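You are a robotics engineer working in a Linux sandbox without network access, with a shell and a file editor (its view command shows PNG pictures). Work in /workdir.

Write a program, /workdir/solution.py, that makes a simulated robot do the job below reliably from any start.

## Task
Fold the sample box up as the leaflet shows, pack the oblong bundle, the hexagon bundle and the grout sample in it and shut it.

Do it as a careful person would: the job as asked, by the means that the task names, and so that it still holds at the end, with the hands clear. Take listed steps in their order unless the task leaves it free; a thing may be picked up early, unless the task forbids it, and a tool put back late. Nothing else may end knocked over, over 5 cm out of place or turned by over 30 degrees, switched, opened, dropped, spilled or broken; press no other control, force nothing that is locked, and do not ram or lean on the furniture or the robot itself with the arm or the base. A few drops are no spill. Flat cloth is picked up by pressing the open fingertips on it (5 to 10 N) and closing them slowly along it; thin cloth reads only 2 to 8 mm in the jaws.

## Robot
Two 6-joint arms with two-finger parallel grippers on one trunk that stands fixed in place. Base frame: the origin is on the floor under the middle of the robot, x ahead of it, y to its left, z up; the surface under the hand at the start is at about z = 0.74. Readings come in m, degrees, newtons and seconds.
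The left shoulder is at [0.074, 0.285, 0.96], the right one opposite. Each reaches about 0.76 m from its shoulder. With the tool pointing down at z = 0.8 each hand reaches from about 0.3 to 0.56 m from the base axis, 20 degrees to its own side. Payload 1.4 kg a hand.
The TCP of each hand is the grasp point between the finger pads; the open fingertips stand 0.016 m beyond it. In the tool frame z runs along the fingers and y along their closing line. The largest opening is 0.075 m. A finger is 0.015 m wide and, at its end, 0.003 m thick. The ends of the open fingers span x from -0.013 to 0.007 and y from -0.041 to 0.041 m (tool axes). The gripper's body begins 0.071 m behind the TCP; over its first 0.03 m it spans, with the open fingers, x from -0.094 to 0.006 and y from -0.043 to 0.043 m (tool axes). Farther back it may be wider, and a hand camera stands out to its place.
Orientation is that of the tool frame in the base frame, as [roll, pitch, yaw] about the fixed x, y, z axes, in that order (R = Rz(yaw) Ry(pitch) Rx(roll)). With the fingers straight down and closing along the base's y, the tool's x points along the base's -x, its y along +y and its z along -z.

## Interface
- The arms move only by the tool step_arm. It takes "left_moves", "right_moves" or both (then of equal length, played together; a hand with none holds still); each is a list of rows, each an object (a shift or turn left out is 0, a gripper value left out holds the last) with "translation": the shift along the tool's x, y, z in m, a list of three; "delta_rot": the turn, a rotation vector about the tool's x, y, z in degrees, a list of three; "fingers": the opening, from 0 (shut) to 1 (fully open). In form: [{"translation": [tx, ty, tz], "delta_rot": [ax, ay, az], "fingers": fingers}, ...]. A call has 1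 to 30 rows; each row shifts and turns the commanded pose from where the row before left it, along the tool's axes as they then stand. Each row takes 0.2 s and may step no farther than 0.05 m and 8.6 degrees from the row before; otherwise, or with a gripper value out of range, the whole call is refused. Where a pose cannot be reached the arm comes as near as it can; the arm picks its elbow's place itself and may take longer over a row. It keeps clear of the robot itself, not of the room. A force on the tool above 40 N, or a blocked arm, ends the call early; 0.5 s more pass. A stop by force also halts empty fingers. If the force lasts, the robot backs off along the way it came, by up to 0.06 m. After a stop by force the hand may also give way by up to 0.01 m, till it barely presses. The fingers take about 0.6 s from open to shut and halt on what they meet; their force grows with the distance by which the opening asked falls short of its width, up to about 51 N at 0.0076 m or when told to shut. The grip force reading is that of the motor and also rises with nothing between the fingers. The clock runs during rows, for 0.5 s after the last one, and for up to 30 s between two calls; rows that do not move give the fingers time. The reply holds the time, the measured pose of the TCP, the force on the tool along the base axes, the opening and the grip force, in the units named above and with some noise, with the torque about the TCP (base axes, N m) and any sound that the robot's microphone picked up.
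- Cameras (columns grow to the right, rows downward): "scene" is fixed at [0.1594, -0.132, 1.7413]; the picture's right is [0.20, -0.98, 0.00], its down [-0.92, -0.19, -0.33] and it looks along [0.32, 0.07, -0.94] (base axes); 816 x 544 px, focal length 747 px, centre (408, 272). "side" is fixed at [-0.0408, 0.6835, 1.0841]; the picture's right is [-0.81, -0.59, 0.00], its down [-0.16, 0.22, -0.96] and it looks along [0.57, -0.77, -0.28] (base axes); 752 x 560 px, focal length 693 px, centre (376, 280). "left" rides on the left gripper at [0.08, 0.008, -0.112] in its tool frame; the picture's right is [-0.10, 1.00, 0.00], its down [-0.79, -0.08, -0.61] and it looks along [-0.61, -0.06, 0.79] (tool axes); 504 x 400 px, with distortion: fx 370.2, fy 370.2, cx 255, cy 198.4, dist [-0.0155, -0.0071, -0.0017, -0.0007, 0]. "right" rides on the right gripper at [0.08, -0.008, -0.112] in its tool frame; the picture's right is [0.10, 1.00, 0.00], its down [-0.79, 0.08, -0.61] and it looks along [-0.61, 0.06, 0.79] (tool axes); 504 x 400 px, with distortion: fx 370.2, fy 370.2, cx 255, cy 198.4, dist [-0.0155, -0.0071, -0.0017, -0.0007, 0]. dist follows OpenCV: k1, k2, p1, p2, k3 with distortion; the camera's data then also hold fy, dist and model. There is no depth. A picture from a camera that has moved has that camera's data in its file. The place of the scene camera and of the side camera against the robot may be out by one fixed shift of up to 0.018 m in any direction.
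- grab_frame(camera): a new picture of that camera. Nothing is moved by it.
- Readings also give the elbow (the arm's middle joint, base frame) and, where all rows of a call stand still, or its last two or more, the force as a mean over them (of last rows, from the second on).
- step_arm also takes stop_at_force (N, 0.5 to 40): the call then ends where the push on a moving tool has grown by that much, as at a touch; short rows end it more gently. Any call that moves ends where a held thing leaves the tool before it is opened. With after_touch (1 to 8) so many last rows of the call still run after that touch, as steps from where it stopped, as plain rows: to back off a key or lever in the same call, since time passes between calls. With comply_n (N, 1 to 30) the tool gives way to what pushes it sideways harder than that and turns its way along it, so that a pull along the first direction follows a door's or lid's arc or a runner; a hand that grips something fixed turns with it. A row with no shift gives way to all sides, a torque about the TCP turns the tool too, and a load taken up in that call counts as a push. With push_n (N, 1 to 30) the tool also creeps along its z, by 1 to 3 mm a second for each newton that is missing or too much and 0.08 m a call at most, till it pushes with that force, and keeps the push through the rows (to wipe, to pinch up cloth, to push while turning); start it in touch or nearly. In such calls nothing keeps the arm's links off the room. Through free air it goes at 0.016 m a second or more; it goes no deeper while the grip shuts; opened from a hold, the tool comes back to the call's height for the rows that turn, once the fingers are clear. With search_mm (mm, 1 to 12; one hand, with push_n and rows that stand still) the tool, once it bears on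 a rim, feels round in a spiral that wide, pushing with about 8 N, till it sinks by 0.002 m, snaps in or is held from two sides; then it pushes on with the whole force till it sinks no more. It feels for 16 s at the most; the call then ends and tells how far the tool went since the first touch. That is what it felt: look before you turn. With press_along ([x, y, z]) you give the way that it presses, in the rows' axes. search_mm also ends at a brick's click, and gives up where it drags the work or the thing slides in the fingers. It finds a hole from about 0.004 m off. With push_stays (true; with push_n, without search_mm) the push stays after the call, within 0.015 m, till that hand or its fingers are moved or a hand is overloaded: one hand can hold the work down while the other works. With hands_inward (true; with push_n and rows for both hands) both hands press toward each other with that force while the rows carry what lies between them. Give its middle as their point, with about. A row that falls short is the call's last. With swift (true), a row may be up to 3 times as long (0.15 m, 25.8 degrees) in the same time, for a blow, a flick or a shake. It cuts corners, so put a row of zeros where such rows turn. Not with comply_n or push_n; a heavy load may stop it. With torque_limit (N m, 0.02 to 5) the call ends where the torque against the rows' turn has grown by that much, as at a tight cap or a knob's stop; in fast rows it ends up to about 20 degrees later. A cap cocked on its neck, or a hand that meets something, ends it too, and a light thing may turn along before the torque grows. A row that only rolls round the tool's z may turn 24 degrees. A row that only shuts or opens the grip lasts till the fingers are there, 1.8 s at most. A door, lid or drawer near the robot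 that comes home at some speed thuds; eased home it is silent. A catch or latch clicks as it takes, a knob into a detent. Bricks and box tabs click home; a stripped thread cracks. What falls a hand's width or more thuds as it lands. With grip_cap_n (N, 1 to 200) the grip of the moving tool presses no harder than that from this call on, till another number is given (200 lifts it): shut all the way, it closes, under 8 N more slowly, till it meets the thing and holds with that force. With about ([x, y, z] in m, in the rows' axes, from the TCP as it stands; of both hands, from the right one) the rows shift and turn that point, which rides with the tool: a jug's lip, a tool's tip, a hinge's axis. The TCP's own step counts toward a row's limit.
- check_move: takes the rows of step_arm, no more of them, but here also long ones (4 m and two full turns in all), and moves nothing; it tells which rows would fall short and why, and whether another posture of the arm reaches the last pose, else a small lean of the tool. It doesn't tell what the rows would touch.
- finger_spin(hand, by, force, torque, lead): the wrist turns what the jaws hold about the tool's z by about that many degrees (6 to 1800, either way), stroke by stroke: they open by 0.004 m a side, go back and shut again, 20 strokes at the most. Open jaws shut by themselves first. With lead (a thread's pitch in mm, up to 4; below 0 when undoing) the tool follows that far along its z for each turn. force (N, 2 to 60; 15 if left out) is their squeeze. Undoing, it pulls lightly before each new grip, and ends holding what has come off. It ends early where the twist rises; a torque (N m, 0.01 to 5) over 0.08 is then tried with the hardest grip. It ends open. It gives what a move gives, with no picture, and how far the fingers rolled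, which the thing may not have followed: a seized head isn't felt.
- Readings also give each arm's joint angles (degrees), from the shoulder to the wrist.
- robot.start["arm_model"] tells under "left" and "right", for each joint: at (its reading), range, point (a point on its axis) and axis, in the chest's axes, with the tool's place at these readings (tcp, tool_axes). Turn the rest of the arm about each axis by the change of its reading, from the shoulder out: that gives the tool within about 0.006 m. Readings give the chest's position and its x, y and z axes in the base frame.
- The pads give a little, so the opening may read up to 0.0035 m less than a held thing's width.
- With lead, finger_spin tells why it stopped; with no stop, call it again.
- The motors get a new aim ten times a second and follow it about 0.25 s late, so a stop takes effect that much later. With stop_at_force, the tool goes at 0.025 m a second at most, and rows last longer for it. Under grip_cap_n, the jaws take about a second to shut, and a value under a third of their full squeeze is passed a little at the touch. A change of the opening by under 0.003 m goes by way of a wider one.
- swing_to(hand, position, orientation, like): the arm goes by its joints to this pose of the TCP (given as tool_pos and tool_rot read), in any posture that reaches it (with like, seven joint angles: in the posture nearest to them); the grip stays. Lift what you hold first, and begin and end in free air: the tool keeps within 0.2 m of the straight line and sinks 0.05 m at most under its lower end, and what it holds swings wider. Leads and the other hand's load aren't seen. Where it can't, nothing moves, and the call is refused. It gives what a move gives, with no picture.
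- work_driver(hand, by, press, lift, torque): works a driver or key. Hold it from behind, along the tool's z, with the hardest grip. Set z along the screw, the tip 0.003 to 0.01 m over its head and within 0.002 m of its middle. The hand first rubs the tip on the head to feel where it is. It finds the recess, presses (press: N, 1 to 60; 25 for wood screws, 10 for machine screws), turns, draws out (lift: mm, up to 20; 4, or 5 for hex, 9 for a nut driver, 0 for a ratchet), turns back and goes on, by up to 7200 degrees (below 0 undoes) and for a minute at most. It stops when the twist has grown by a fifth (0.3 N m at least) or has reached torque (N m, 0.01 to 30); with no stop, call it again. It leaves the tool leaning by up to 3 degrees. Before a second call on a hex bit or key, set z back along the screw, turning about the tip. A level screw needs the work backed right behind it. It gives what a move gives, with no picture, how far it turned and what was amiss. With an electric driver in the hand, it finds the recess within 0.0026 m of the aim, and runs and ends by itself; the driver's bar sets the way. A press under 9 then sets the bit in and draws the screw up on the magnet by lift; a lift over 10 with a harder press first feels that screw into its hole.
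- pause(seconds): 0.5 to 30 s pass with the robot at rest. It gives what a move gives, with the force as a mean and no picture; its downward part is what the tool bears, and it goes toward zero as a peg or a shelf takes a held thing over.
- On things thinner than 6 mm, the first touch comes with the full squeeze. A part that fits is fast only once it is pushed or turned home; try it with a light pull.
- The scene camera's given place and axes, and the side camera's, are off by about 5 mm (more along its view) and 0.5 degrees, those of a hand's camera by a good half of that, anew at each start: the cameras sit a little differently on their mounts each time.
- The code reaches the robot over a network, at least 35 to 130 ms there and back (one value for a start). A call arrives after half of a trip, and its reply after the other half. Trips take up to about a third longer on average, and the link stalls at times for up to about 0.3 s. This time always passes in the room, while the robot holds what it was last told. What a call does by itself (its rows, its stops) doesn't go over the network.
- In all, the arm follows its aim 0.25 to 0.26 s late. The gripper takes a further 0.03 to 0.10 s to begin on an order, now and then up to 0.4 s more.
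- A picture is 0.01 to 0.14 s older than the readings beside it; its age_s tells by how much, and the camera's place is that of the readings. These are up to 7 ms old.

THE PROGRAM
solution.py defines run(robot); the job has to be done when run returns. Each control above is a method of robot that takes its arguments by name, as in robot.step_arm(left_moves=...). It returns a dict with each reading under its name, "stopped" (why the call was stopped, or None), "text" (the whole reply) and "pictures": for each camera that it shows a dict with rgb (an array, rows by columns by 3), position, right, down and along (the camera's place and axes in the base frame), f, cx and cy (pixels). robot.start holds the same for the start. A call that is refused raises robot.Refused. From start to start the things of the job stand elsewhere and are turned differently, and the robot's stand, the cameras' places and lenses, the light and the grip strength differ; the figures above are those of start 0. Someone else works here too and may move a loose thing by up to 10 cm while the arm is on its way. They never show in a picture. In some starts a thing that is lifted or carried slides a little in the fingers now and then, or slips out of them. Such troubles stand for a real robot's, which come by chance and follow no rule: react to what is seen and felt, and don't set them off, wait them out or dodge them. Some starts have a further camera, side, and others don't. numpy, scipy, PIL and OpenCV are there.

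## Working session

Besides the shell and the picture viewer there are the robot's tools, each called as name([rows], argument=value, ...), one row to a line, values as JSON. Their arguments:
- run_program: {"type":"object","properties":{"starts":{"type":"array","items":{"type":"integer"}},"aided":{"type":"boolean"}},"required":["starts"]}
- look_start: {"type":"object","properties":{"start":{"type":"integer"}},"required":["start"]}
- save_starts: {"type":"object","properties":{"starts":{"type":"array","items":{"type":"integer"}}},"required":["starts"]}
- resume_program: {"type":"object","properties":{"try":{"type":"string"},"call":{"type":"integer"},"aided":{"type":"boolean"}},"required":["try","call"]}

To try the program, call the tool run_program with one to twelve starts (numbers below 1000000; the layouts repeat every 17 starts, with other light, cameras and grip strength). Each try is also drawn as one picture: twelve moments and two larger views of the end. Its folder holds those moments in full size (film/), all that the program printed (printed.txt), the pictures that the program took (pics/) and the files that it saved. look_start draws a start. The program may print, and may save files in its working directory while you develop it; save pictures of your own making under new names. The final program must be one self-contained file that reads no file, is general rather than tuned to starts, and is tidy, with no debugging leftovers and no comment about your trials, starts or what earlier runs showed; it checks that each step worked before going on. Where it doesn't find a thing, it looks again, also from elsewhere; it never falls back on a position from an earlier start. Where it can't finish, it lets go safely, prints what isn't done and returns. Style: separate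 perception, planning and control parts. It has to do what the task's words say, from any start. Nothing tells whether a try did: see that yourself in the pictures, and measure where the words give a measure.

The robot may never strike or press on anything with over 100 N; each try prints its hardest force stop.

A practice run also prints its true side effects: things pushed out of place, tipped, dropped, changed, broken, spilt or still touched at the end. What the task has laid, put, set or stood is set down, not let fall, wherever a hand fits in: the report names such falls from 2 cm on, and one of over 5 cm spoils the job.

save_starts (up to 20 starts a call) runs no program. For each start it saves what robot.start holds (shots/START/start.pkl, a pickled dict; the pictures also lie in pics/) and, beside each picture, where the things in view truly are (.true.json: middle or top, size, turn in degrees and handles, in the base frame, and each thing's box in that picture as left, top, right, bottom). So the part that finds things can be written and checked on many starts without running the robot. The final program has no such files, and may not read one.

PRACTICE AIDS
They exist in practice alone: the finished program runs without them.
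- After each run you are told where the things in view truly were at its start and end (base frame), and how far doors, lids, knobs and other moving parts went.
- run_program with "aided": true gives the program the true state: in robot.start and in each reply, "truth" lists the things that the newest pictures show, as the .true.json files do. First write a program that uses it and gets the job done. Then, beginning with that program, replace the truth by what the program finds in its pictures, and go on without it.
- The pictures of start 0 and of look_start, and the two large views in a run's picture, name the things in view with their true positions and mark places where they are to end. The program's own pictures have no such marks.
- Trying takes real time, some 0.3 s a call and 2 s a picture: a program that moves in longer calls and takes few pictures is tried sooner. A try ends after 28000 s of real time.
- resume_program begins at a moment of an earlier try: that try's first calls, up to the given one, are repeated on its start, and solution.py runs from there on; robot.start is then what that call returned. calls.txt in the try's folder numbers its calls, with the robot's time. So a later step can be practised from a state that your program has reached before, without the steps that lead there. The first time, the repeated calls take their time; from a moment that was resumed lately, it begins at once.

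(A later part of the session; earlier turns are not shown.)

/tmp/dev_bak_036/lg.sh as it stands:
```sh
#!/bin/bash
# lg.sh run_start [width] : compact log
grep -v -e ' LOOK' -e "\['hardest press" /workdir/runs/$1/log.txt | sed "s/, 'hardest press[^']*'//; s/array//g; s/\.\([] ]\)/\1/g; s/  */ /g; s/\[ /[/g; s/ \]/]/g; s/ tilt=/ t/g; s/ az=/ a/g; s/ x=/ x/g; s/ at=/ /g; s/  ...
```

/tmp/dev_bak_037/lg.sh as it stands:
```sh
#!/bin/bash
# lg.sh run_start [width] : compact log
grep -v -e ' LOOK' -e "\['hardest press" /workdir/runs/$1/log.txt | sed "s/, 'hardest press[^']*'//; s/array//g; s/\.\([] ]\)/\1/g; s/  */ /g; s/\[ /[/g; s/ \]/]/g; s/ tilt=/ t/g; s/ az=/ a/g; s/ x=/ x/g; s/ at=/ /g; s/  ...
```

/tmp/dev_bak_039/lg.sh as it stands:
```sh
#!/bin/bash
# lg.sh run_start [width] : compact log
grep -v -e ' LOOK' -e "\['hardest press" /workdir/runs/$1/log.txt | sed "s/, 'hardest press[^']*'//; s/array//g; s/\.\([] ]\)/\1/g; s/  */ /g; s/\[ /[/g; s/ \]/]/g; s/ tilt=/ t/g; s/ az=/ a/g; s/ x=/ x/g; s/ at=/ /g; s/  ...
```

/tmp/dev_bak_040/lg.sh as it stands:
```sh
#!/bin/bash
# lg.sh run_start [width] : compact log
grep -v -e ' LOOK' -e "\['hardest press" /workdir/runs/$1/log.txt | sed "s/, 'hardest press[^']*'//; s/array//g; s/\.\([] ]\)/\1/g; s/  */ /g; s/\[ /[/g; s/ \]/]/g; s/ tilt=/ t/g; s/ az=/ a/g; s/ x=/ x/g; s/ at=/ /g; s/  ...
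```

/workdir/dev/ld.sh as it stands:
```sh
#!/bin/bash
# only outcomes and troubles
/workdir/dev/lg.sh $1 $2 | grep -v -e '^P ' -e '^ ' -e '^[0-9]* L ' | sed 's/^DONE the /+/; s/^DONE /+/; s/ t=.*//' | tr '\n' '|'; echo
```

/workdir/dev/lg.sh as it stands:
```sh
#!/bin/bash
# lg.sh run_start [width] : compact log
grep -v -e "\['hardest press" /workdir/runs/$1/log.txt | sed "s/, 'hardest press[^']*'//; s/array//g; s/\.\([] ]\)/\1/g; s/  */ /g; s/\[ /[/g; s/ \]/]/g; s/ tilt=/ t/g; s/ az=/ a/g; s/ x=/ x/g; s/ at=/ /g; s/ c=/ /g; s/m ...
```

run_program(starts=[0,8,11,1,7,3,9], aided=true)

```text
start 0: the program ran to its end; ended at 1336 s after 939 calls; force stops 0; side effects: none; picture: runs/041_start0/film.png
truly, at the start (base frame, m): sample box middle [0.415, -0.011, 0.741], turned 27.0 degrees; oblong bundle middle [0.444, -0.365, 0.75], turned -12.0 degrees; sample box inside top [0.415, -0.009, 0.743], turned 27.0 degrees; hexagon bundle middle [0.358, -0.232, 0.75], turned 76.0 degrees; grout sample middle [0.57, -0.247, 0.755], turned -47.0 degrees; sample box left back ear middle [0.263, 0.033, 0.741], turned to 0.0 degrees (shut 90.0, open 0.0); sample box back wall middle [0.368, 0.085, 0.741], turned to -0.0 degrees (shut 90.0, open 0.0); sample box left lid wing middle [0.225, 0.132, 0.741], turned to 0.0 degrees (shut 90.0, open 0.0); sample box left side middle [0.311, -0.063, 0.741], turned to 0.0 degrees (shut 90.0, open 0.0); sample box lid middle [0.322, 0.177, 0.741], turned to -0.0 degrees (shut 90.0, open 0.0); sample box left front ear middle [0.359, -0.159, 0.741], turned to -0.0 degrees (shut 90.0, open 0.0); sample box right back ear middle [0.472, 0.137, 0.741], turned to 0.0 degrees (shut 90.0, open 0.0); sample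 box lid flap middle [0.278, 0.264, 0.741], turned to 0.0 degrees (shut 90.0, open 0.0); sample box right lid wing middle [0.416, 0.227, 0.741], turned to 0.0 degrees (shut 90.0, open 0.0); sample box front wall middle [0.463, -0.107, 0.741], turned to -0.0 degrees (shut 90.0, open 0.0); sample box right side middle [0.52, 0.042, 0.741], turned to 0.0 degrees (shut 90.0, open 0.0)
truly, at the end (base frame, m): sample box middle [0.425, -0.083, 0.741], turned -2.0 degrees; oblong bundle middle [0.388, -0.069, 0.753], turned 88.0 degrees; sample box inside top [0.425, -0.082, 0.743], turned -2.0 degrees; hexagon bundle middle [0.459, -0.048, 0.753], turned -122.0 degrees; grout sample middle [0.459, -0.107, 0.758], turned 56.0 degrees; sample box wall top middle [0.423, -0.162, 0.793], turned to 86.9 degrees (shut 90.0, open 0.0); sample box lid middle [0.426, -0.076, 0.79], turned to 94.2 degrees (shut 90.0, open 0.0); sample box inner wall middle [0.423, -0.158, 0.768], turned to 92.2 degrees (shut 90.0, open 0.0); sample box lid flap middle [0.423, -0.153, 0.766], turned to 85.6 degrees (shut 90.0, open 0.0); sample box front wall middle [0.423, -0.165, 0.767], turned to 89.4 degrees (shut 90.0, open 0.0); sample box right front ear middle [0.485, -0.164, 0.767], turned to 89.6 degrees (shut 90.0, open 0.0); sample box left front ear middle [0.361, -0.16, 0.767], turned to 89.6 degrees (shut 90.0, open 0.0); sample box left lid wing middle [0.343, -0.076, 0.771], turned to 102.9 degrees (shut 90.0, open 0.0); sample box right lid wing middle [0.51, -0.081, 0.77], turned to 98.3 degrees (shut 90.0, open 0.0); sample box right side middle [0.517, -0.086, 0.767], turned to 89.6 degrees (shut 90.0, open 0.0); sample box left side middle [0.334, -0.081, 0.767], turned to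 89.6 degrees (shut 90.0, open 0.0)
truly, parts that move: sample box left back ear turns from 90 (shut) to 0 (open) degrees: 0 at the start, -40.2 to 149.5 on the way, 89.5 at the end; sample box back wall turns from 90 (shut) to 0 (open) degrees: -0 at the start, -0.4 to 90.5 on the way, 87.7 at the end; sample box left lid wing turns from 90 (shut) to 0 (open) degrees: 0 at the start, 0 to 172 on the way, 102.9 at the end; sample box left side turns from 90 (shut) to 0 (open) degrees: 0 at the start, 0 to 149.6 on the way, 89.6 at the end; sample box lid turns from 90 (shut) to 0 (open) degrees: -0 at the start, -0.6 to 94.2 on the way, 94.2 at the end; sample box left front ear turns from 90 (shut) to 0 (open) degrees: -0 at the start, -35.8 to 150 on the way, 89.6 at the end; sample box right back ear turns from 90 (shut) to 0 (open) degrees: 0 at the start, -27.9 to 149.9 on the way, 89.6 at the end; sample box lid flap turns from 90 (shut) to 0 (open) degrees: 0 at the start, 0 to 105.2 on the way, 85.6 at the end

start 8: the program ran to its end; ended at 1297 s after 915 calls; force stops 0; side effects: none; picture: runs/041_start8/film.png
truly, at the start (base frame, m): sample box middle [0.395, 0.108, 0.741], turned 39.0 degrees; oblong bundle middle [0.495, -0.144, 0.75], turned -123.0 degrees; sample box inside top [0.394, 0.11, 0.743], turned 39.0 degrees; hexagon bundle middle [0.321, -0.141, 0.75], turned 14.0 degrees; grout sample middle [0.515, -0.251, 0.755], turned -102.0 degrees; sample box left side middle [0.304, 0.035, 0.741], turned to 0.0 degrees (shut 90.0, open 0.0); sample box left back ear middle [0.237, 0.118, 0.741], turned to 0.0 degrees (shut 90.0, open 0.0); sample box back wall middle [0.328, 0.192, 0.741], turned to -0.0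 degrees (shut 90.0, open 0.0); sample box left front ear middle [0.371, -0.049, 0.741], turned to -0.0 degrees (shut 90.0, open 0.0); sample box front wall middle [0.462, 0.024, 0.741], turned to -0.0 degrees (shut 90.0, open 0.0); sample box wall top middle [0.48, 0.002, 0.741], turned to -0.0 degrees (shut 90.0, open 0.0); sample box right side middle [0.487, 0.181, 0.741], turned to -0.0 degrees (shut 90.0, open 0.0); sample box left lid wing middle [0.179, 0.208, 0.741], turned to 0.0 degrees (shut 90.0, open 0.0); sample box inner wall middle [0.498, -0.02, 0.741], turned to -0.0 degrees (shut 90.0, open 0.0); sample box lid middle [0.264, 0.272, 0.741], turned to -0.0 degrees (shut 90.0, open 0.0); sample box right back ear middle [0.42, 0.265, 0.741], turned to 0.0 degrees (shut 90.0, open 0.0)
truly, at the end (base frame, m): sample box middle [0.427, -0.064, 0.741], turned 1.0 degrees; oblong bundle middle [0.391, -0.051, 0.753], turned -89.0 degrees; sample box inside top [0.427, -0.063, 0.743], turned 1.0 degrees; hexagon bundle middle [0.463, -0.025, 0.753], turned 151.0 degrees; grout sample middle [0.462, -0.088, 0.758], turned 108.0 degrees; sample box wall top middle [0.429, -0.143, 0.792], turned to 92.9 degrees (shut 90.0, open 0.0); sample box lid middle [0.427, -0.057, 0.791], turned to 93.2 degrees (shut 90.0, open 0.0); sample box lid flap middle [0.428, -0.135, 0.769], turned to 86.6 degrees (shut 90.0, open 0.0); sample box inner wall middle [0.429, -0.139, 0.767], turned to 86.3 degrees (shut 90.0, open 0.0); sample box front wall middle [0.429, -0.146, 0.767], turned to 89.5 degrees (shut 90.0, open 0.0); sample box right front ear middle [0.491, -0.142, 0.767], turned to 89.6 degrees (shut 90.0, open 0.0); sample box left front ear middle [0.366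, -0.144, 0.767], turned to 89.6 degrees (shut 90.0, open 0.0); sample box right lid wing middle [0.511, -0.059, 0.772], turned to 98.5 degrees (shut 90.0, open 0.0); sample box left lid wing middle [0.344, -0.062, 0.772], turned to 101.8 degrees (shut 90.0, open 0.0); sample box right side middle [0.519, -0.063, 0.767], turned to 89.8 degrees (shut 90.0, open 0.0); sample box left side middle [0.336, -0.066, 0.767], turned to 89.7 degrees (shut 90.0, open 0.0)
truly, parts that move: sample box left side turns from 90 (shut) to 0 (open) degrees: 0 at the start, 0 to 149.3 on the way, 89.7 at the end; sample box left back ear turns from 90 (shut) to 0 (open) degrees: 0 at the start, -39.3 to 149.6 on the way, 89.5 at the end; sample box back wall turns from 90 (shut) to 0 (open) degrees: -0 at the start, -0.7 to 90.5 on the way, 87.6 at the end; sample box left front ear turns from 90 (shut) to 0 (open) degrees: -0 at the start, -34.6 to 149.9 on the way, 89.6 at the end; sample box front wall turns from 90 (shut) to 0 (open) degrees: -0 at the start, -0.3 to 90.5 on the way, 89.5 at the end; sample box wall top turns from 90 (shut) to 0 (open) degrees: -0 at the start, -0 to 96.2 on the way, 92.9 at the end; sample box right side turns from 90 (shut) to 0 (open) degrees: -0 at the start, -0 to 158.3 on the way, 89.8 at the end; sample box left lid wing turns from 90 (shut) to 0 (open) degrees: 0 at the start, 0 to 171.3 on the way, 101.8 at the end

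start 11: the program ran to its end; ended at 1435 s after 1018 calls; force stops 0; side effects: none; picture: runs/041_start11/film.png
truly, at the start (base frame, m): sample box middle [0.436, 0.076, 0.741], turned 16.0 degrees; oblong bundle middle [0.489, -0.234, 0.75], turned -14.0 degrees; sample box inside top [0.435, 0.078, 0.743], turned 16.0 degrees; hexagon bundle middle [0.333, -0.143, 0.75], turned 58.0 degrees; grout sample middle [0.676, -0.193, 0.755], turned -45.0 degrees; sample box left side middle [0.323, 0.044, 0.741], turned to 0.0 degrees (shut 90.0, open 0.0); sample box left back ear middle [0.294, 0.147, 0.741], turned to 0.0 degrees (shut 90.0, open 0.0); sample box left front ear middle [0.353, -0.059, 0.741], turned to -0.0 degrees (shut 90.0, open 0.0); sample box back wall middle [0.406, 0.179, 0.741], turned to -0.0 degrees (shut 90.0, open 0.0); sample box inner wall middle [0.481, -0.082, 0.741], turned to -0.0 degrees (shut 90.0, open 0.0); sample box wall top middle [0.473, -0.055, 0.741], turned to -0.0 degrees (shut 90.0, open 0.0); sample box left lid wing middle [0.275, 0.251, 0.741], turned to 0.0 degrees (shut 90.0, open 0.0); sample box front wall middle [0.465, -0.027, 0.741], turned to -0.0 degrees (shut 90.0, open 0.0); sample box lid middle [0.379, 0.277, 0.741], turned to 0.0 degrees (shut 90.0, open 0.0); sample box right side middle [0.548, 0.108, 0.741], turned to 0.0 degrees (shut 90.0, open 0.0); sample box right back ear middle [0.519, 0.211, 0.741], turned to 0.0 degrees (shut 90.0, open 0.0)
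truly, at the end (base frame, m): sample box middle [0.435, -0.064, 0.741], turned 2.0 degrees; oblong bundle middle [0.4, -0.053, 0.753], turned 90.0 degrees; sample box inside top [0.435, -0.062, 0.743], turned 2.0 degrees; hexagon bundle middle [0.469, -0.024, 0.753], turned -61.0 degrees; grout sample middle [0.472, -0.088, 0.758], turned 31.0 degrees; sample box wall top middle [0.437, -0.143, 0.793], turned to 88.5 degrees (shut 90.0, open 0.0); sample box lid middle [0.434, -0.057, 0.789], turned to 94.7 degrees (shut 90.0, open 0.0); sample box inner wall middle [0.437, -0.139, 0.768], turned to 90.7 degrees (shut 90.0, open 0.0); sample box front wall middle [0.437, -0.146, 0.767], turned to 89.4 degrees (shut 90.0, open 0.0); sample box lid flap middle [0.437, -0.134, 0.765], turned to 85.0 degrees (shut 90.0, open 0.0); sample box right front ear middle [0.499, -0.141, 0.767], turned to 89.6 degrees (shut 90.0, open 0.0); sample box left front ear middle [0.375, -0.144, 0.767], turned to 89.6 degrees (shut 90.0, open 0.0); sample box right lid wing middle [0.518, -0.057, 0.77], turned to 99.6 degrees (shut 90.0, open 0.0); sample box left lid wing middle [0.351, -0.062, 0.77], turned to 101.6 degrees (shut 90.0, open 0.0); sample box right side middle [0.526, -0.062, 0.767], turned to 90.4 degrees (shut 90.0, open 0.0); sample box left side middle [0.343, -0.067, 0.767], turned to 89.7 degrees (shut 90.0, open 0.0)
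truly, parts that move: sample box left side turns from 90 (shut) to 0 (open) degrees: 0 at the start, 0 to 146.1 on the way, 89.7 at the end; sample box left back ear turns from 90 (shut) to 0 (open) degrees: 0 at the start, -27.4 to 149.8 on the way, 89.5 at the end; sample box left front ear turns from 90 (shut) to 0 (open) degrees: -0 at the start, -27.4 to 150.2 on the way, 89.6 at the end; sample box back wall turns from 90 (shut) to 0 (open) degrees: -0 at the start, -1.9 to 90.5 on the way, 87.7 at the end; sample box inner wall turns from 90 (shut) to 0 (open) degrees: -0 at the start, -0.3 to 131.4 on the way, 90.7 at the end; sample box wall top turns from 90 (shut) to 0 (open) degrees: -0 at the start, -0 to 90 on the way, 88.5 at the end; sample box left lid wing turns from 90 (shut) to 0 (open) degrees: 0 at the start, 0 to 170.9 on the way, 101.6 at the end; sample box front wall turns from 90 (shut) to 0 (open) degrees: -0 at the start, -0.3 to 90.6 on the way, 89.4 at the end

start 1: the program ran to its end; ended at 1461 s after 1056 calls; force stops 1, the hardest at 40 N; side effects: none; picture: runs/041_start1/film.png
truly, at the start (base frame, m): sample box middle [0.468, 0.131, 0.741], turned -18.0 degrees; oblong bundle middle [0.649, -0.332, 0.75], turned 0.0 degrees; sample box inside top [0.469, 0.133, 0.743], turned -18.0 degrees; hexagon bundle middle [0.409, -0.141, 0.75], turned 158.0 degrees; grout sample middle [0.619, -0.149, 0.755], turned 9.0 degrees; sample box left front ear middle [0.324, 0.064, 0.741], turned to -0.0 degrees (shut 90.0, open 0.0); sample box left side middle [0.357, 0.167, 0.741], turned to 0.0 degrees (shut 90.0, open 0.0); sample box front wall middle [0.436, 0.029, 0.741], turned to -0.0 degrees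 (shut 90.0, open 0.0); sample box wall top middle [0.427, 0.002, 0.741], turned to -0.0 degrees (shut 90.0, open 0.0); sample box inner wall middle [0.418, -0.025, 0.741], turned to -0.0 degrees (shut 90.0, open 0.0); sample box left back ear middle [0.389, 0.269, 0.741], turned to 0.0 degrees (shut 90.0, open 0.0); sample box back wall middle [0.501, 0.234, 0.741], turned to -0.0 degrees (shut 90.0, open 0.0); sample box right front ear middle [0.547, -0.007, 0.741], turned to -0.0 degrees (shut 90.0, open 0.0); sample box right side middle [0.58, 0.096, 0.741], turned to 0.0 degrees (shut 90.0, open 0.0); sample box left lid wing middle [0.431, 0.366, 0.741], turned to 0.0 degrees (shut 90.0, open 0.0); sample box right back ear middle [0.612, 0.198, 0.741], turned to 0.0 degrees (shut 90.0, open 0.0)
truly, at the end (base frame, m): sample box middle [0.435, -0.069, 0.741], turned 0.0 degrees; oblong bundle middle [0.398, -0.061, 0.753], turned 90.0 degrees; sample box inside top [0.435, -0.068, 0.743], turned 0.0 degrees; hexagon bundle middle [0.471, -0.031, 0.753], turned -91.0 degrees; grout sample middle [0.471, -0.094, 0.758], turned 171.0 degrees; sample box wall top middle [0.436, -0.148, 0.793], turned to 87.8 degrees (shut 90.0, open 0.0); sample box lid middle [0.435, -0.062, 0.791], turned to 93.6 degrees (shut 90.0, open 0.0); sample box lid flap middle [0.436, -0.14, 0.768], turned to 86.2 degrees (shut 90.0, open 0.0); sample box inner wall middle [0.436, -0.144, 0.768], turned to 91.4 degrees (shut 90.0, open 0.0); sample box front wall middle [0.436, -0.151, 0.767], turned to 89.4 degrees (shut 90.0, open 0.0); sample box right front ear middle [0.498, -0.148, 0.767], turned to 89.6 degrees (shut 90.0, open 0.0); sample box left front ear middle [0.373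, -0.148, 0.767], turned to 89.6 degrees (shut 90.0, open 0.0); sample box left lid wing middle [0.353, -0.066, 0.772], turned to 102.7 degrees (shut 90.0, open 0.0); sample box right lid wing middle [0.52, -0.065, 0.771], turned to 95.4 degrees (shut 90.0, open 0.0); sample box right side middle [0.527, -0.069, 0.767], turned to 89.5 degrees (shut 90.0, open 0.0); sample box left side middle [0.344, -0.07, 0.767], turned to 90.1 degrees (shut 90.0, open 0.0)
truly, parts that move: sample box left front ear turns from 90 (shut) to 0 (open) degrees: -0 at the start, -69.7 to 150.7 on the way, 89.6 at the end; sample box left side turns from 90 (shut) to 0 (open) degrees: 0 at the start, 0 to 158.3 on the way, 90.1 at the end; sample box front wall turns from 90 (shut) to 0 (open) degrees: -0 at the start, -0.3 to 90.6 on the way, 89.4 at the end; sample box wall top turns from 90 (shut) to 0 (open) degrees: -0 at the start, -0 to 90.1 on the way, 87.8 at the end; sample box inner wall turns from 90 (shut) to 0 (open) degrees: -0 at the start, -0 to 137.4 on the way, 91.4 at the end; sample box left back ear turns from 90 (shut) to 0 (open) degrees: 0 at the start, -69.7 to 149.6 on the way, 89.5 at the end; sample box back wall turns from 90 (shut) to 0 (open) degrees: -0 at the start, -0.7 to 90.5 on the way, 87.6 at the end; sample box right front ear turns from 90 (shut) to 0 (open) degrees: -0 at the start, -28.1 to 149.8 on the way, 89.6 at the end

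start 7: the program ran to its end; ended at 1699 s after 1131 calls; force stops 0; side effects: none; picture: runs/041_start7/film.png
truly, at the start (base frame, m): sample box middle [0.443, 0.143, 0.741], turned -9.0 degrees; oblong bundle middle [0.386, -0.288, 0.75], turned -101.0 degrees; sample box inside top [0.443, 0.145, 0.743], turned -9.0 degrees; hexagon bundle middle [0.457, -0.166, 0.75], turned 74.0 degrees; grout sample middle [0.518, -0.301, 0.755], turned 31.0 degrees; sample box left front ear middle [0.311, 0.056, 0.741], turned to -0.0 degrees (shut 90.0, open 0.0); sample box left side middle [0.328, 0.162, 0.741], turned to 0.0 degrees (shut 90.0, open 0.0); sample box front wall middle [0.426, 0.038, 0.741], turned to -0.0 degrees (shut 90.0, open 0.0); sample box wall top middle [0.422, 0.009, 0.741], turned to -0.0 degrees (shut 90.0, open 0.0); sample box inner wall middle [0.417, -0.019, 0.741], turned to -0.0 degrees (shut 90.0, open 0.0); sample box left back ear middle [0.345, 0.267, 0.741], turned to 0.0 degrees (shut 90.0, open 0.0); sample box right front ear middle [0.542, 0.019, 0.741], turned to -0.0 degrees (shut 90.0, open 0.0); sample box back wall middle [0.46, 0.249, 0.741], turned to -0.0 degrees (shut 90.0, open 0.0); sample box right side middle [0.559, 0.125, 0.741], turned to 0.0 degrees (shut 90.0, open 0.0); sample box right back ear middle [0.576, 0.23, 0.741], turned to 0.0 degrees (shut 90.0, open 0.0); sample box left lid wing middle [0.372, 0.37, 0.741], turned to 0.0 degrees (shut 90.0, open 0.0)
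truly, at the end (base frame, m): sample box middle [0.492, -0.207, 0.741], turned 10.0 degrees; oblong bundle middle [0.452, -0.199, 0.753], turned 100.0 degrees; sample box inside top [0.491, -0.205, 0.743], turned 10.0 degrees; hexagon bundle middle [0.524, -0.169, 0.753], turned 129.0 degrees; grout sample middle [0.532, -0.221, 0.758], turned -111.0 degrees; sample box lid flap middle [0.483, -0.159, 0.941], turned to 30.5 degrees (shut 90.0, open 0.0); sample box left lid wing middle [0.398, -0.153, 0.852], turned to 103.3 degrees (shut 90.0, open 0.0); sample box lid middle [0.476, -0.119, 0.855], turned to 56.2 degrees (shut 90.0, open 0.0); sample box left side middle [0.402, -0.223, 0.767], turned to 91.5 degrees (shut 90.0, open 0.0); sample box left back ear middle [0.416, -0.14, 0.766], turned to 88.9 degrees (shut 90.0, open 0.0); sample box right lid wing middle [0.562, -0.124, 0.852], turned to 99.2 degrees (shut 90.0, open 0.0); sample box left front ear middle [0.445, -0.295, 0.766], turned to 89.6 degrees (shut 90.0, open 0.0); sample box wall top middle [0.506, -0.284, 0.793], turned to 86.2 degrees (shut 90.0, open 0.0); sample box back wall middle [0.474, -0.111, 0.762], turned to 52.1 degrees (shut 90.0, open 0.0); sample box inner wall middle [0.505, -0.28, 0.768], turned to 93.0 degrees (shut 90.0, open 0.0); sample box front wall middle [0.506, -0.287, 0.767], turned to 89.5 degrees (shut 90.0, open 0.0)
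truly, parts that move: sample box left front ear turns from 90 (shut) to 0 (open) degrees: -0 at the start, -71.4 to 150.2 on the way, 89.6 at the end; sample box left side turns from 90 (shut) to 0 (open) degrees: 0 at the start, 0 to 158.8 on the way, 91.5 at the end; sample box front wall turns from 90 (shut) to 0 (open) degrees: -0 at the start, -0.3 to 90.6 on the way, 89.5 at the end; sample box wall top turns from 90 (shut) to 0 (open) degrees: -0 at the start, -0 to 88.5 on the way, 86.2 at the end; sample box inner wall turns from 90 (shut) to 0 (open) degrees: -0 at the start, -0.2 to 138.9 on the way, 93 at the end; sample box left back ear turns from 90 (shut) to 0 (open) degrees: 0 at the start, -71.3 to 150.4 on the way, 88.9 at the end; sample box right front ear turns from 90 (shut) to 0 (open) degrees: -0 at the start, -76.6 to 150 on the way, 89.6 at the end; sample box back wall turns from 90 (shut) to 0 (open) degrees: -0 at the start, -0.8 to 90.5 on the way, 52.1 at the end

start 3: the program ran to its end; ended at 1538 s after 1096 calls; force stops 1, the hardest at 40 N; side effects: none; picture: runs/041_start3/film.png
truly, at the start (base frame, m): sample box middle [0.386, 0.162, 0.741], turned 14.0 degrees; oblong bundle middle [0.377, -0.187, 0.75], turned -127.0 degrees; sample box inside top [0.385, 0.164, 0.743], turned 14.0 degrees; hexagon bundle middle [0.243, -0.056, 0.75], turned 60.0 degrees; grout sample middle [0.504, -0.123, 0.755], turned -17.0 degrees; sample box left side middle [0.272, 0.133, 0.741], turned to 0.0 degrees (shut 90.0, open 0.0); sample box left front ear middle [0.299, 0.029, 0.741], turned to -0.0 degrees (shut 90.0, open 0.0); sample box left back ear middle [0.246, 0.236, 0.741], turned to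 0.0 degrees (shut 90.0, open 0.0); sample box inner wall middle [0.427, 0.003, 0.741], turned to -0.0 degrees (shut 90.0, open 0.0); sample box front wall middle [0.413, 0.058, 0.741], turned to -0.0 degrees (shut 90.0, open 0.0); sample box wall top middle [0.42, 0.03, 0.741], turned to -0.0 degrees (shut 90.0, open 0.0); sample box back wall middle [0.359, 0.266, 0.741], turned to -0.0 degrees (shut 90.0, open 0.0); sample box left lid wing middle [0.229, 0.341, 0.741], turned to 0.0 degrees (shut 90.0, open 0.0); sample box right side middle [0.499, 0.192, 0.741], turned to 0.0 degrees (shut 90.0, open 0.0); sample box right front ear middle [0.526, 0.087, 0.741], turned to -0.0 degrees (shut 90.0, open 0.0); sample box lid middle [0.334, 0.365, 0.741], turned to 0.0 degrees (shut 90.0, open 0.0)
truly, at the end (base frame, m): sample box middle [0.425, -0.068, 0.741], turned 3.0 degrees; oblong bundle middle [0.459, -0.053, 0.753], turned 93.0 degrees; sample box inside top [0.425, -0.066, 0.743], turned 3.0 degrees; grout sample middle [0.394, -0.089, 0.758], turned 2.0 degrees; sample box wall top middle [0.428, -0.146, 0.793], turned to 87.7 degrees (shut 90.0, open 0.0); sample box lid middle [0.424, -0.061, 0.79], turned to 94.4 degrees (shut 90.0, open 0.0); sample box inner wall middle [0.428, -0.142, 0.768], turned to 91.5 degrees (shut 90.0, open 0.0); sample box lid flap middle [0.428, -0.138, 0.766], turned to 85.4 degrees (shut 90.0, open 0.0); sample box front wall middle [0.429, -0.149, 0.767], turned to 89.4 degrees (shut 90.0, open 0.0); sample box left front ear middle [0.366, -0.149, 0.767], turned to 89.6 degrees (shut 90.0, open 0.0); sample box right front ear middle [0.49, -0.143, 0.767], turned to 89.6 degrees (shut 90.0, open 0.0); sample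 box left lid wing middle [0.341, -0.067, 0.77], turned to 101.6 degrees (shut 90.0, open 0.0); sample box right lid wing middle [0.509, -0.059, 0.77], turned to 98.0 degrees (shut 90.0, open 0.0); sample box left side middle [0.333, -0.072, 0.767], turned to 89.6 degrees (shut 90.0, open 0.0); sample box right side middle [0.516, -0.063, 0.767], turned to 90.2 degrees (shut 90.0, open 0.0); sample box back wall middle [0.421, 0.015, 0.767], turned to 87.7 degrees (shut 90.0, open 0.0)
truly, parts that move: sample box left side turns from 90 (shut) to 0 (open) degrees: 0 at the start, 0 to 144.7 on the way, 89.6 at the end; sample box left front ear turns from 90 (shut) to 0 (open) degrees: -0 at the start, -23.7 to 150.2 on the way, 89.6 at the end; sample box left back ear turns from 90 (shut) to 0 (open) degrees: 0 at the start, -23.6 to 150.1 on the way, 89.5 at the end; sample box inner wall turns from 90 (shut) to 0 (open) degrees: -0 at the start, -0 to 135.7 on the way, 91.5 at the end; sample box front wall turns from 90 (shut) to 0 (open) degrees: -0 at the start, -0.3 to 90.6 on the way, 89.4 at the end; sample box wall top turns from 90 (shut) to 0 (open) degrees: -0 at the start, -0 to 90 on the way, 87.7 at the end; sample box back wall turns from 90 (shut) to 0 (open) degrees: -0 at the start, -2 to 90.5 on the way, 87.7 at the end; sample box left lid wing turns from 90 (shut) to 0 (open) degrees: 0 at the start, 0 to 171.4 on the way, 101.6 at the end

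start 9: the program ran to its end; ended at 1298 s after 918 calls; force stops 1, the hardest at 40 N; side effects: none; picture: runs/041_start9/film.png
truly, at the start (base frame, m): sample box middle [0.431, -0.001, 0.741], turned 9.0 degrees; oblong bundle middle [0.42, -0.293, 0.75], turned 106.0 degrees; sample box inside top [0.43, 0.001, 0.743], turned 9.0 degrees; hexagon bundle middle [0.314, -0.195, 0.75], turned 2.0 degrees; grout sample middle [0.696, -0.176, 0.755], turned 122.0 degrees; sample box left back ear middle [0.298, 0.086, 0.741], turned to 0.0 degrees (shut 90.0, open 0.0); sample box left side middle [0.315, -0.02, 0.741], turned to 0.0 degrees (shut 90.0, open 0.0); sample box left front ear middle [0.333, -0.126, 0.741], turned to -0.0 degrees (shut 90.0, open 0.0); sample box back wall middle [0.413, 0.105, 0.741], turned to -0.0 degrees (shut 90.0, open 0.0); sample box left lid wing middle [0.291, 0.192, 0.741], turned to 0.0 degrees (shut 90.0, open 0.0); sample box inner wall middle [0.457, -0.163, 0.741], turned to -0.0 degrees (shut 90.0, open 0.0); sample box wall top middle [0.453, -0.135, 0.741], turned to -0.0 degrees (shut 90.0, open 0.0); sample box front wall middle [0.448, -0.106, 0.741], turned to -0.0 degrees (shut 90.0, open 0.0); sample box lid middle [0.397, 0.206, 0.741], turned to 0.0 degrees (shut 90.0, open 0.0); sample box right back ear middle [0.529, 0.124, 0.741], turned to 0.0 degrees (shut 90.0, open 0.0); sample box right side middle [0.546, 0.019, 0.741], turned to 0.0 degrees (shut 90.0, open 0.0)
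truly, at the end (base frame, m): sample box middle [0.437, -0.06, 0.741], turned 2.0 degrees; oblong bundle middle [0.473, -0.045, 0.753], turned -88.0 degrees; sample box inside top [0.437, -0.058, 0.743], turned 2.0 degrees; hexagon bundle middle [0.401, -0.021, 0.753], turned 21.0 degrees; grout sample middle [0.696, -0.176, 0.755], turned 122.0 degrees; sample box lid flap middle [0.43, 0.176, 0.89], turned to 62.7 degrees (shut 90.0, open 0.0); sample box right front ear middle [0.502, -0.137, 0.767], turned to 89.6 degrees (shut 90.0, open 0.0); sample box right side middle [0.529, -0.058, 0.767], turned to 89.3 degrees (shut 90.0, open 0.0); sample box right lid wing middle [0.516, 0.113, 0.839], turned to 99.6 degrees (shut 90.0, open 0.0); sample box lid middle [0.432, 0.121, 0.822], turned to 0.2 degrees (shut 90.0, open 0.0); sample box left lid wing middle [0.35, 0.109, 0.839], turned to 103.3 degrees (shut 90.0, open 0.0); sample box wall top middle [0.439, -0.139, 0.792], turned to 91.0 degrees (shut 90.0, open 0.0); sample box front wall middle [0.439, -0.142, 0.767], turned to 89.4 degrees (shut 90.0, open 0.0); sample box inner wall middle [0.439, -0.135, 0.767], turned to 88.2 degrees (shut 90.0, open 0.0); sample box right back ear middle [0.498, 0.021, 0.767], turned to 88.4 degrees (shut 90.0, open 0.0); leaflet middle [0.709, 0.107, 0.873], turned -89.0 degrees
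truly, parts that move: sample box left back ear turns from 90 (shut) to 0 (open) degrees: 0 at the start, -27.6 to 149.5 on the way, 88.3 at the end; sample box left side turns from 90 (shut) to 0 (open) degrees: 0 at the start, 0 to 146.1 on the way, 89.3 at the end; sample box left front ear turns from 90 (shut) to 0 (open) degrees: -0 at the start, -27.6 to 150.6 on the way, 89.6 at the end; sample box back wall turns from 90 (shut) to 0 (open) degrees: -0 at the start, -2.5 to 39.1 on the way, 38.8 at the end; sample box left lid wing turns from 90 (shut) to 0 (open) degrees: 0 at the start, 0 to 172 on the way, 103.3 at the end; sample box inner wall turns from 90 (shut) to 0 (open) degrees: -0 at the start, -0 to 110.1 on the way, 88.2 at the end; sample box wall top turns from 90 (shut) to 0 (open) degrees: -0 at the start, -0 to 96.8 on the way, 91 at the end; sample box front wall turns from 90 (shut) to 0 (open) degrees: -0 at the start, -0.4 to 90.5 on the way, 89.4 at the end
```

```bash
cd /workdir; cp -r dev /tmp/dev_bak_041; for s in 0 8 11 1 3 7 9; do echo "== $s"; dev/ld.sh 041_start$s; grep -h '>>' runs/041_start$s/log.txt | grep -v click | cut -c1-110 | head -5; tail -1 runs/041_start$s/log.txt; done
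```

```text
== 0
moving the samples aside: it is not where it was|+moving the samples aside 67|+near side 139|+far side 222|+front wall's edge 259|+near front ear 284|+far front ear 319|+near back ear 349|+far back ear 368|+near front ear 368|+far front ear 368|+front wall 401|+inner wall 456|+far wing 545|+near wing 634|+flap 696|+back wall 716|+back wall 760|+packing the oblong bundle 788|+packing the hexagon bundle 814|+packing the grout sample 840|+shutting the lid 939|
DONE shutting the lid 939 t=1336 cpu=244
== 8
+moving the samples aside 67|+near side 155|+far side 223|+front wall's edge 259|+near front ear 280|+far front ear 314|+near back ear 350|+far back ear 369|+near front ear 369|+far front ear 369|+front wall 401|+inner wall 452|+far wing 537|+near wing 619|+flap 680|+back wall 700|+back wall 744|+packing the oblong bundle 771|+packing the hexagon bundle 793|+packing the grout sample 817|+shutting the lid 915|
  >> 438 ['stopped in row 2 (right hand): the held thing left the tool; the commanded pose is now the measured
DONE shutting the lid 915 t=1296 cpu=219
== 11
moving the samples aside: a move was stopped: stopped in row 12 (right hand): the held thing left the tool|+moving the samples aside 77|+near side 154|+far side 280|+front wall's edge 326|+near front ear 346|+far front ear 377|+near back ear 409|+far back ear 428|+near front ear 428|+far front ear 428|+front wall 460|+inner wall 513|+far wing 602|+near wing 690|+flap 752|+back wall 772|+back wall 816|+packing the oblong bundle 841|+packing the hexagon bundle 867|packing the grout sample: it is not where it was|+packing the grout sample 903|+shutting the lid 1018|
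  >> 21 ['stopped in row 12 (right hand): the held thing left the tool; the commanded pose is now the measured
  >> 500 ['stopped in row 6 (right hand): the held thing left the tool; the commanded pose is now the measured
DONE shutting the lid 1018 t=1434 cpu=263
== 1
+moving the samples aside 48|+near side 168|+far side 304|+front wall's edge 349|+near front ear 370|+far front ear 405|+near back ear 440|+far back ear 462|+near front ear 462|+far front ear 462|+front wall 494|+inner wall 564|+far wing 665|+near wing 750|+flap 813|+back wall 834|+back wall 878|+packing the oblong bundle 906|+packing the hexagon bundle 930|+packing the grout sample 954|+shutting the lid 1056|
  >> 60 ['stopped in row 2 (left hand): the force on the tool passed its limit at 40 N (the readings are from 
  >> 547 ['stopped in row 6 (right hand): the held thing left the tool; the commanded pose is now the measured
DONE shutting the lid 1056 t=1460 cpu=257
== 3
+moving the samples aside 66|+near side 140|+far side 234|+front wall's edge 277|+near front ear 295|+far front ear 326|+near back ear 357|+far back ear 376|+near front ear 376|+far front ear 376|+front wall 408|+inner wall 459|+far wing 542|+near wing 651|+flap 713|+back wall 734|+back wall 778|+packing the oblong bundle 809|+packing the hexagon bundle 836|+packing the grout sample 858|+shutting the lid 1096|FAILURE shutting the lid|
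  >> 446 ['stopped in row 5 (right hand): the held thing left the tool; the commanded pose is now the measured
  >> 574 ['stopped in row 2 (left hand): the force on the tool passed its limit at 40 N (the readings are from
FAILURE shutting the lid
== 7
+moving the samples aside 76|+near side 158|+far side 259|+front wall's edge 293|+near front ear 315|+far front ear 349|+near back ear 370|+far back ear 389|+near front ear 389|+far front ear 389|+front wall 422|+inner wall 484|+far wing 572|+near wing 682|+flap 744|+back wall 765|+back wall 809|+packing the oblong bundle 835|+packing the hexagon bundle 856|+packing the grout sample 883|shutting the lid: the card does not give|shutting the lid: the card does not give|shutting the lid: the card does not give|shutting the lid: the card does not give|+shutting the lid 1131|FAILURE shutting the lid|
  >> 452 ['stopped in row 2 (right hand): the held thing left the tool; the commanded pose is now the measured
FAILURE shutting the lid
== 9
+moving the samples aside 46|the left arm's command is uncertain: it found no way there; nothing moved|the near side: a move was stopped: out of reach|the near side: no way to reach the near|+near side 153|+far side 248|+front wall's edge 285|+near front ear 306|+far front ear 342|+near back ear 373|+far back ear 392|+near front ear 392|+far front ear 392|+front wall 424|+inner wall 481|+far wing 564|+near wing 669|+flap 732|+back wall 753|+back wall 797|+packing the oblong bundle 825|+packing the hexagon bundle 851|packing the grout sample: it is not where it was|packing the grout sample: it is not where it was|packing the grout sample: it is not where it was|packing the grout sample: it is not where it was|packing the grout sample: it is not where it was|packing the grout sample: it is not where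 it was|+packing the grout sample 917|FAILURE packing the grout sample|
  >> 81 ['right hand out of reach, approached as far as the arm can: row 3 (row 3: the arm would meet the othe
  >> 83 ['left hand out of reach, approached as far as the arm can: row 4 (row 4: the arm would meet the other
  >> 86 ['left hand out of reach, approached as far as the arm can: row 5 (row 5: the arm would meet the other
  >> 469 ['stopped in row 4 (right hand): the force on the tool passed its limit at 40 N (the readings are fro
FAILURE packing the grout sample
```

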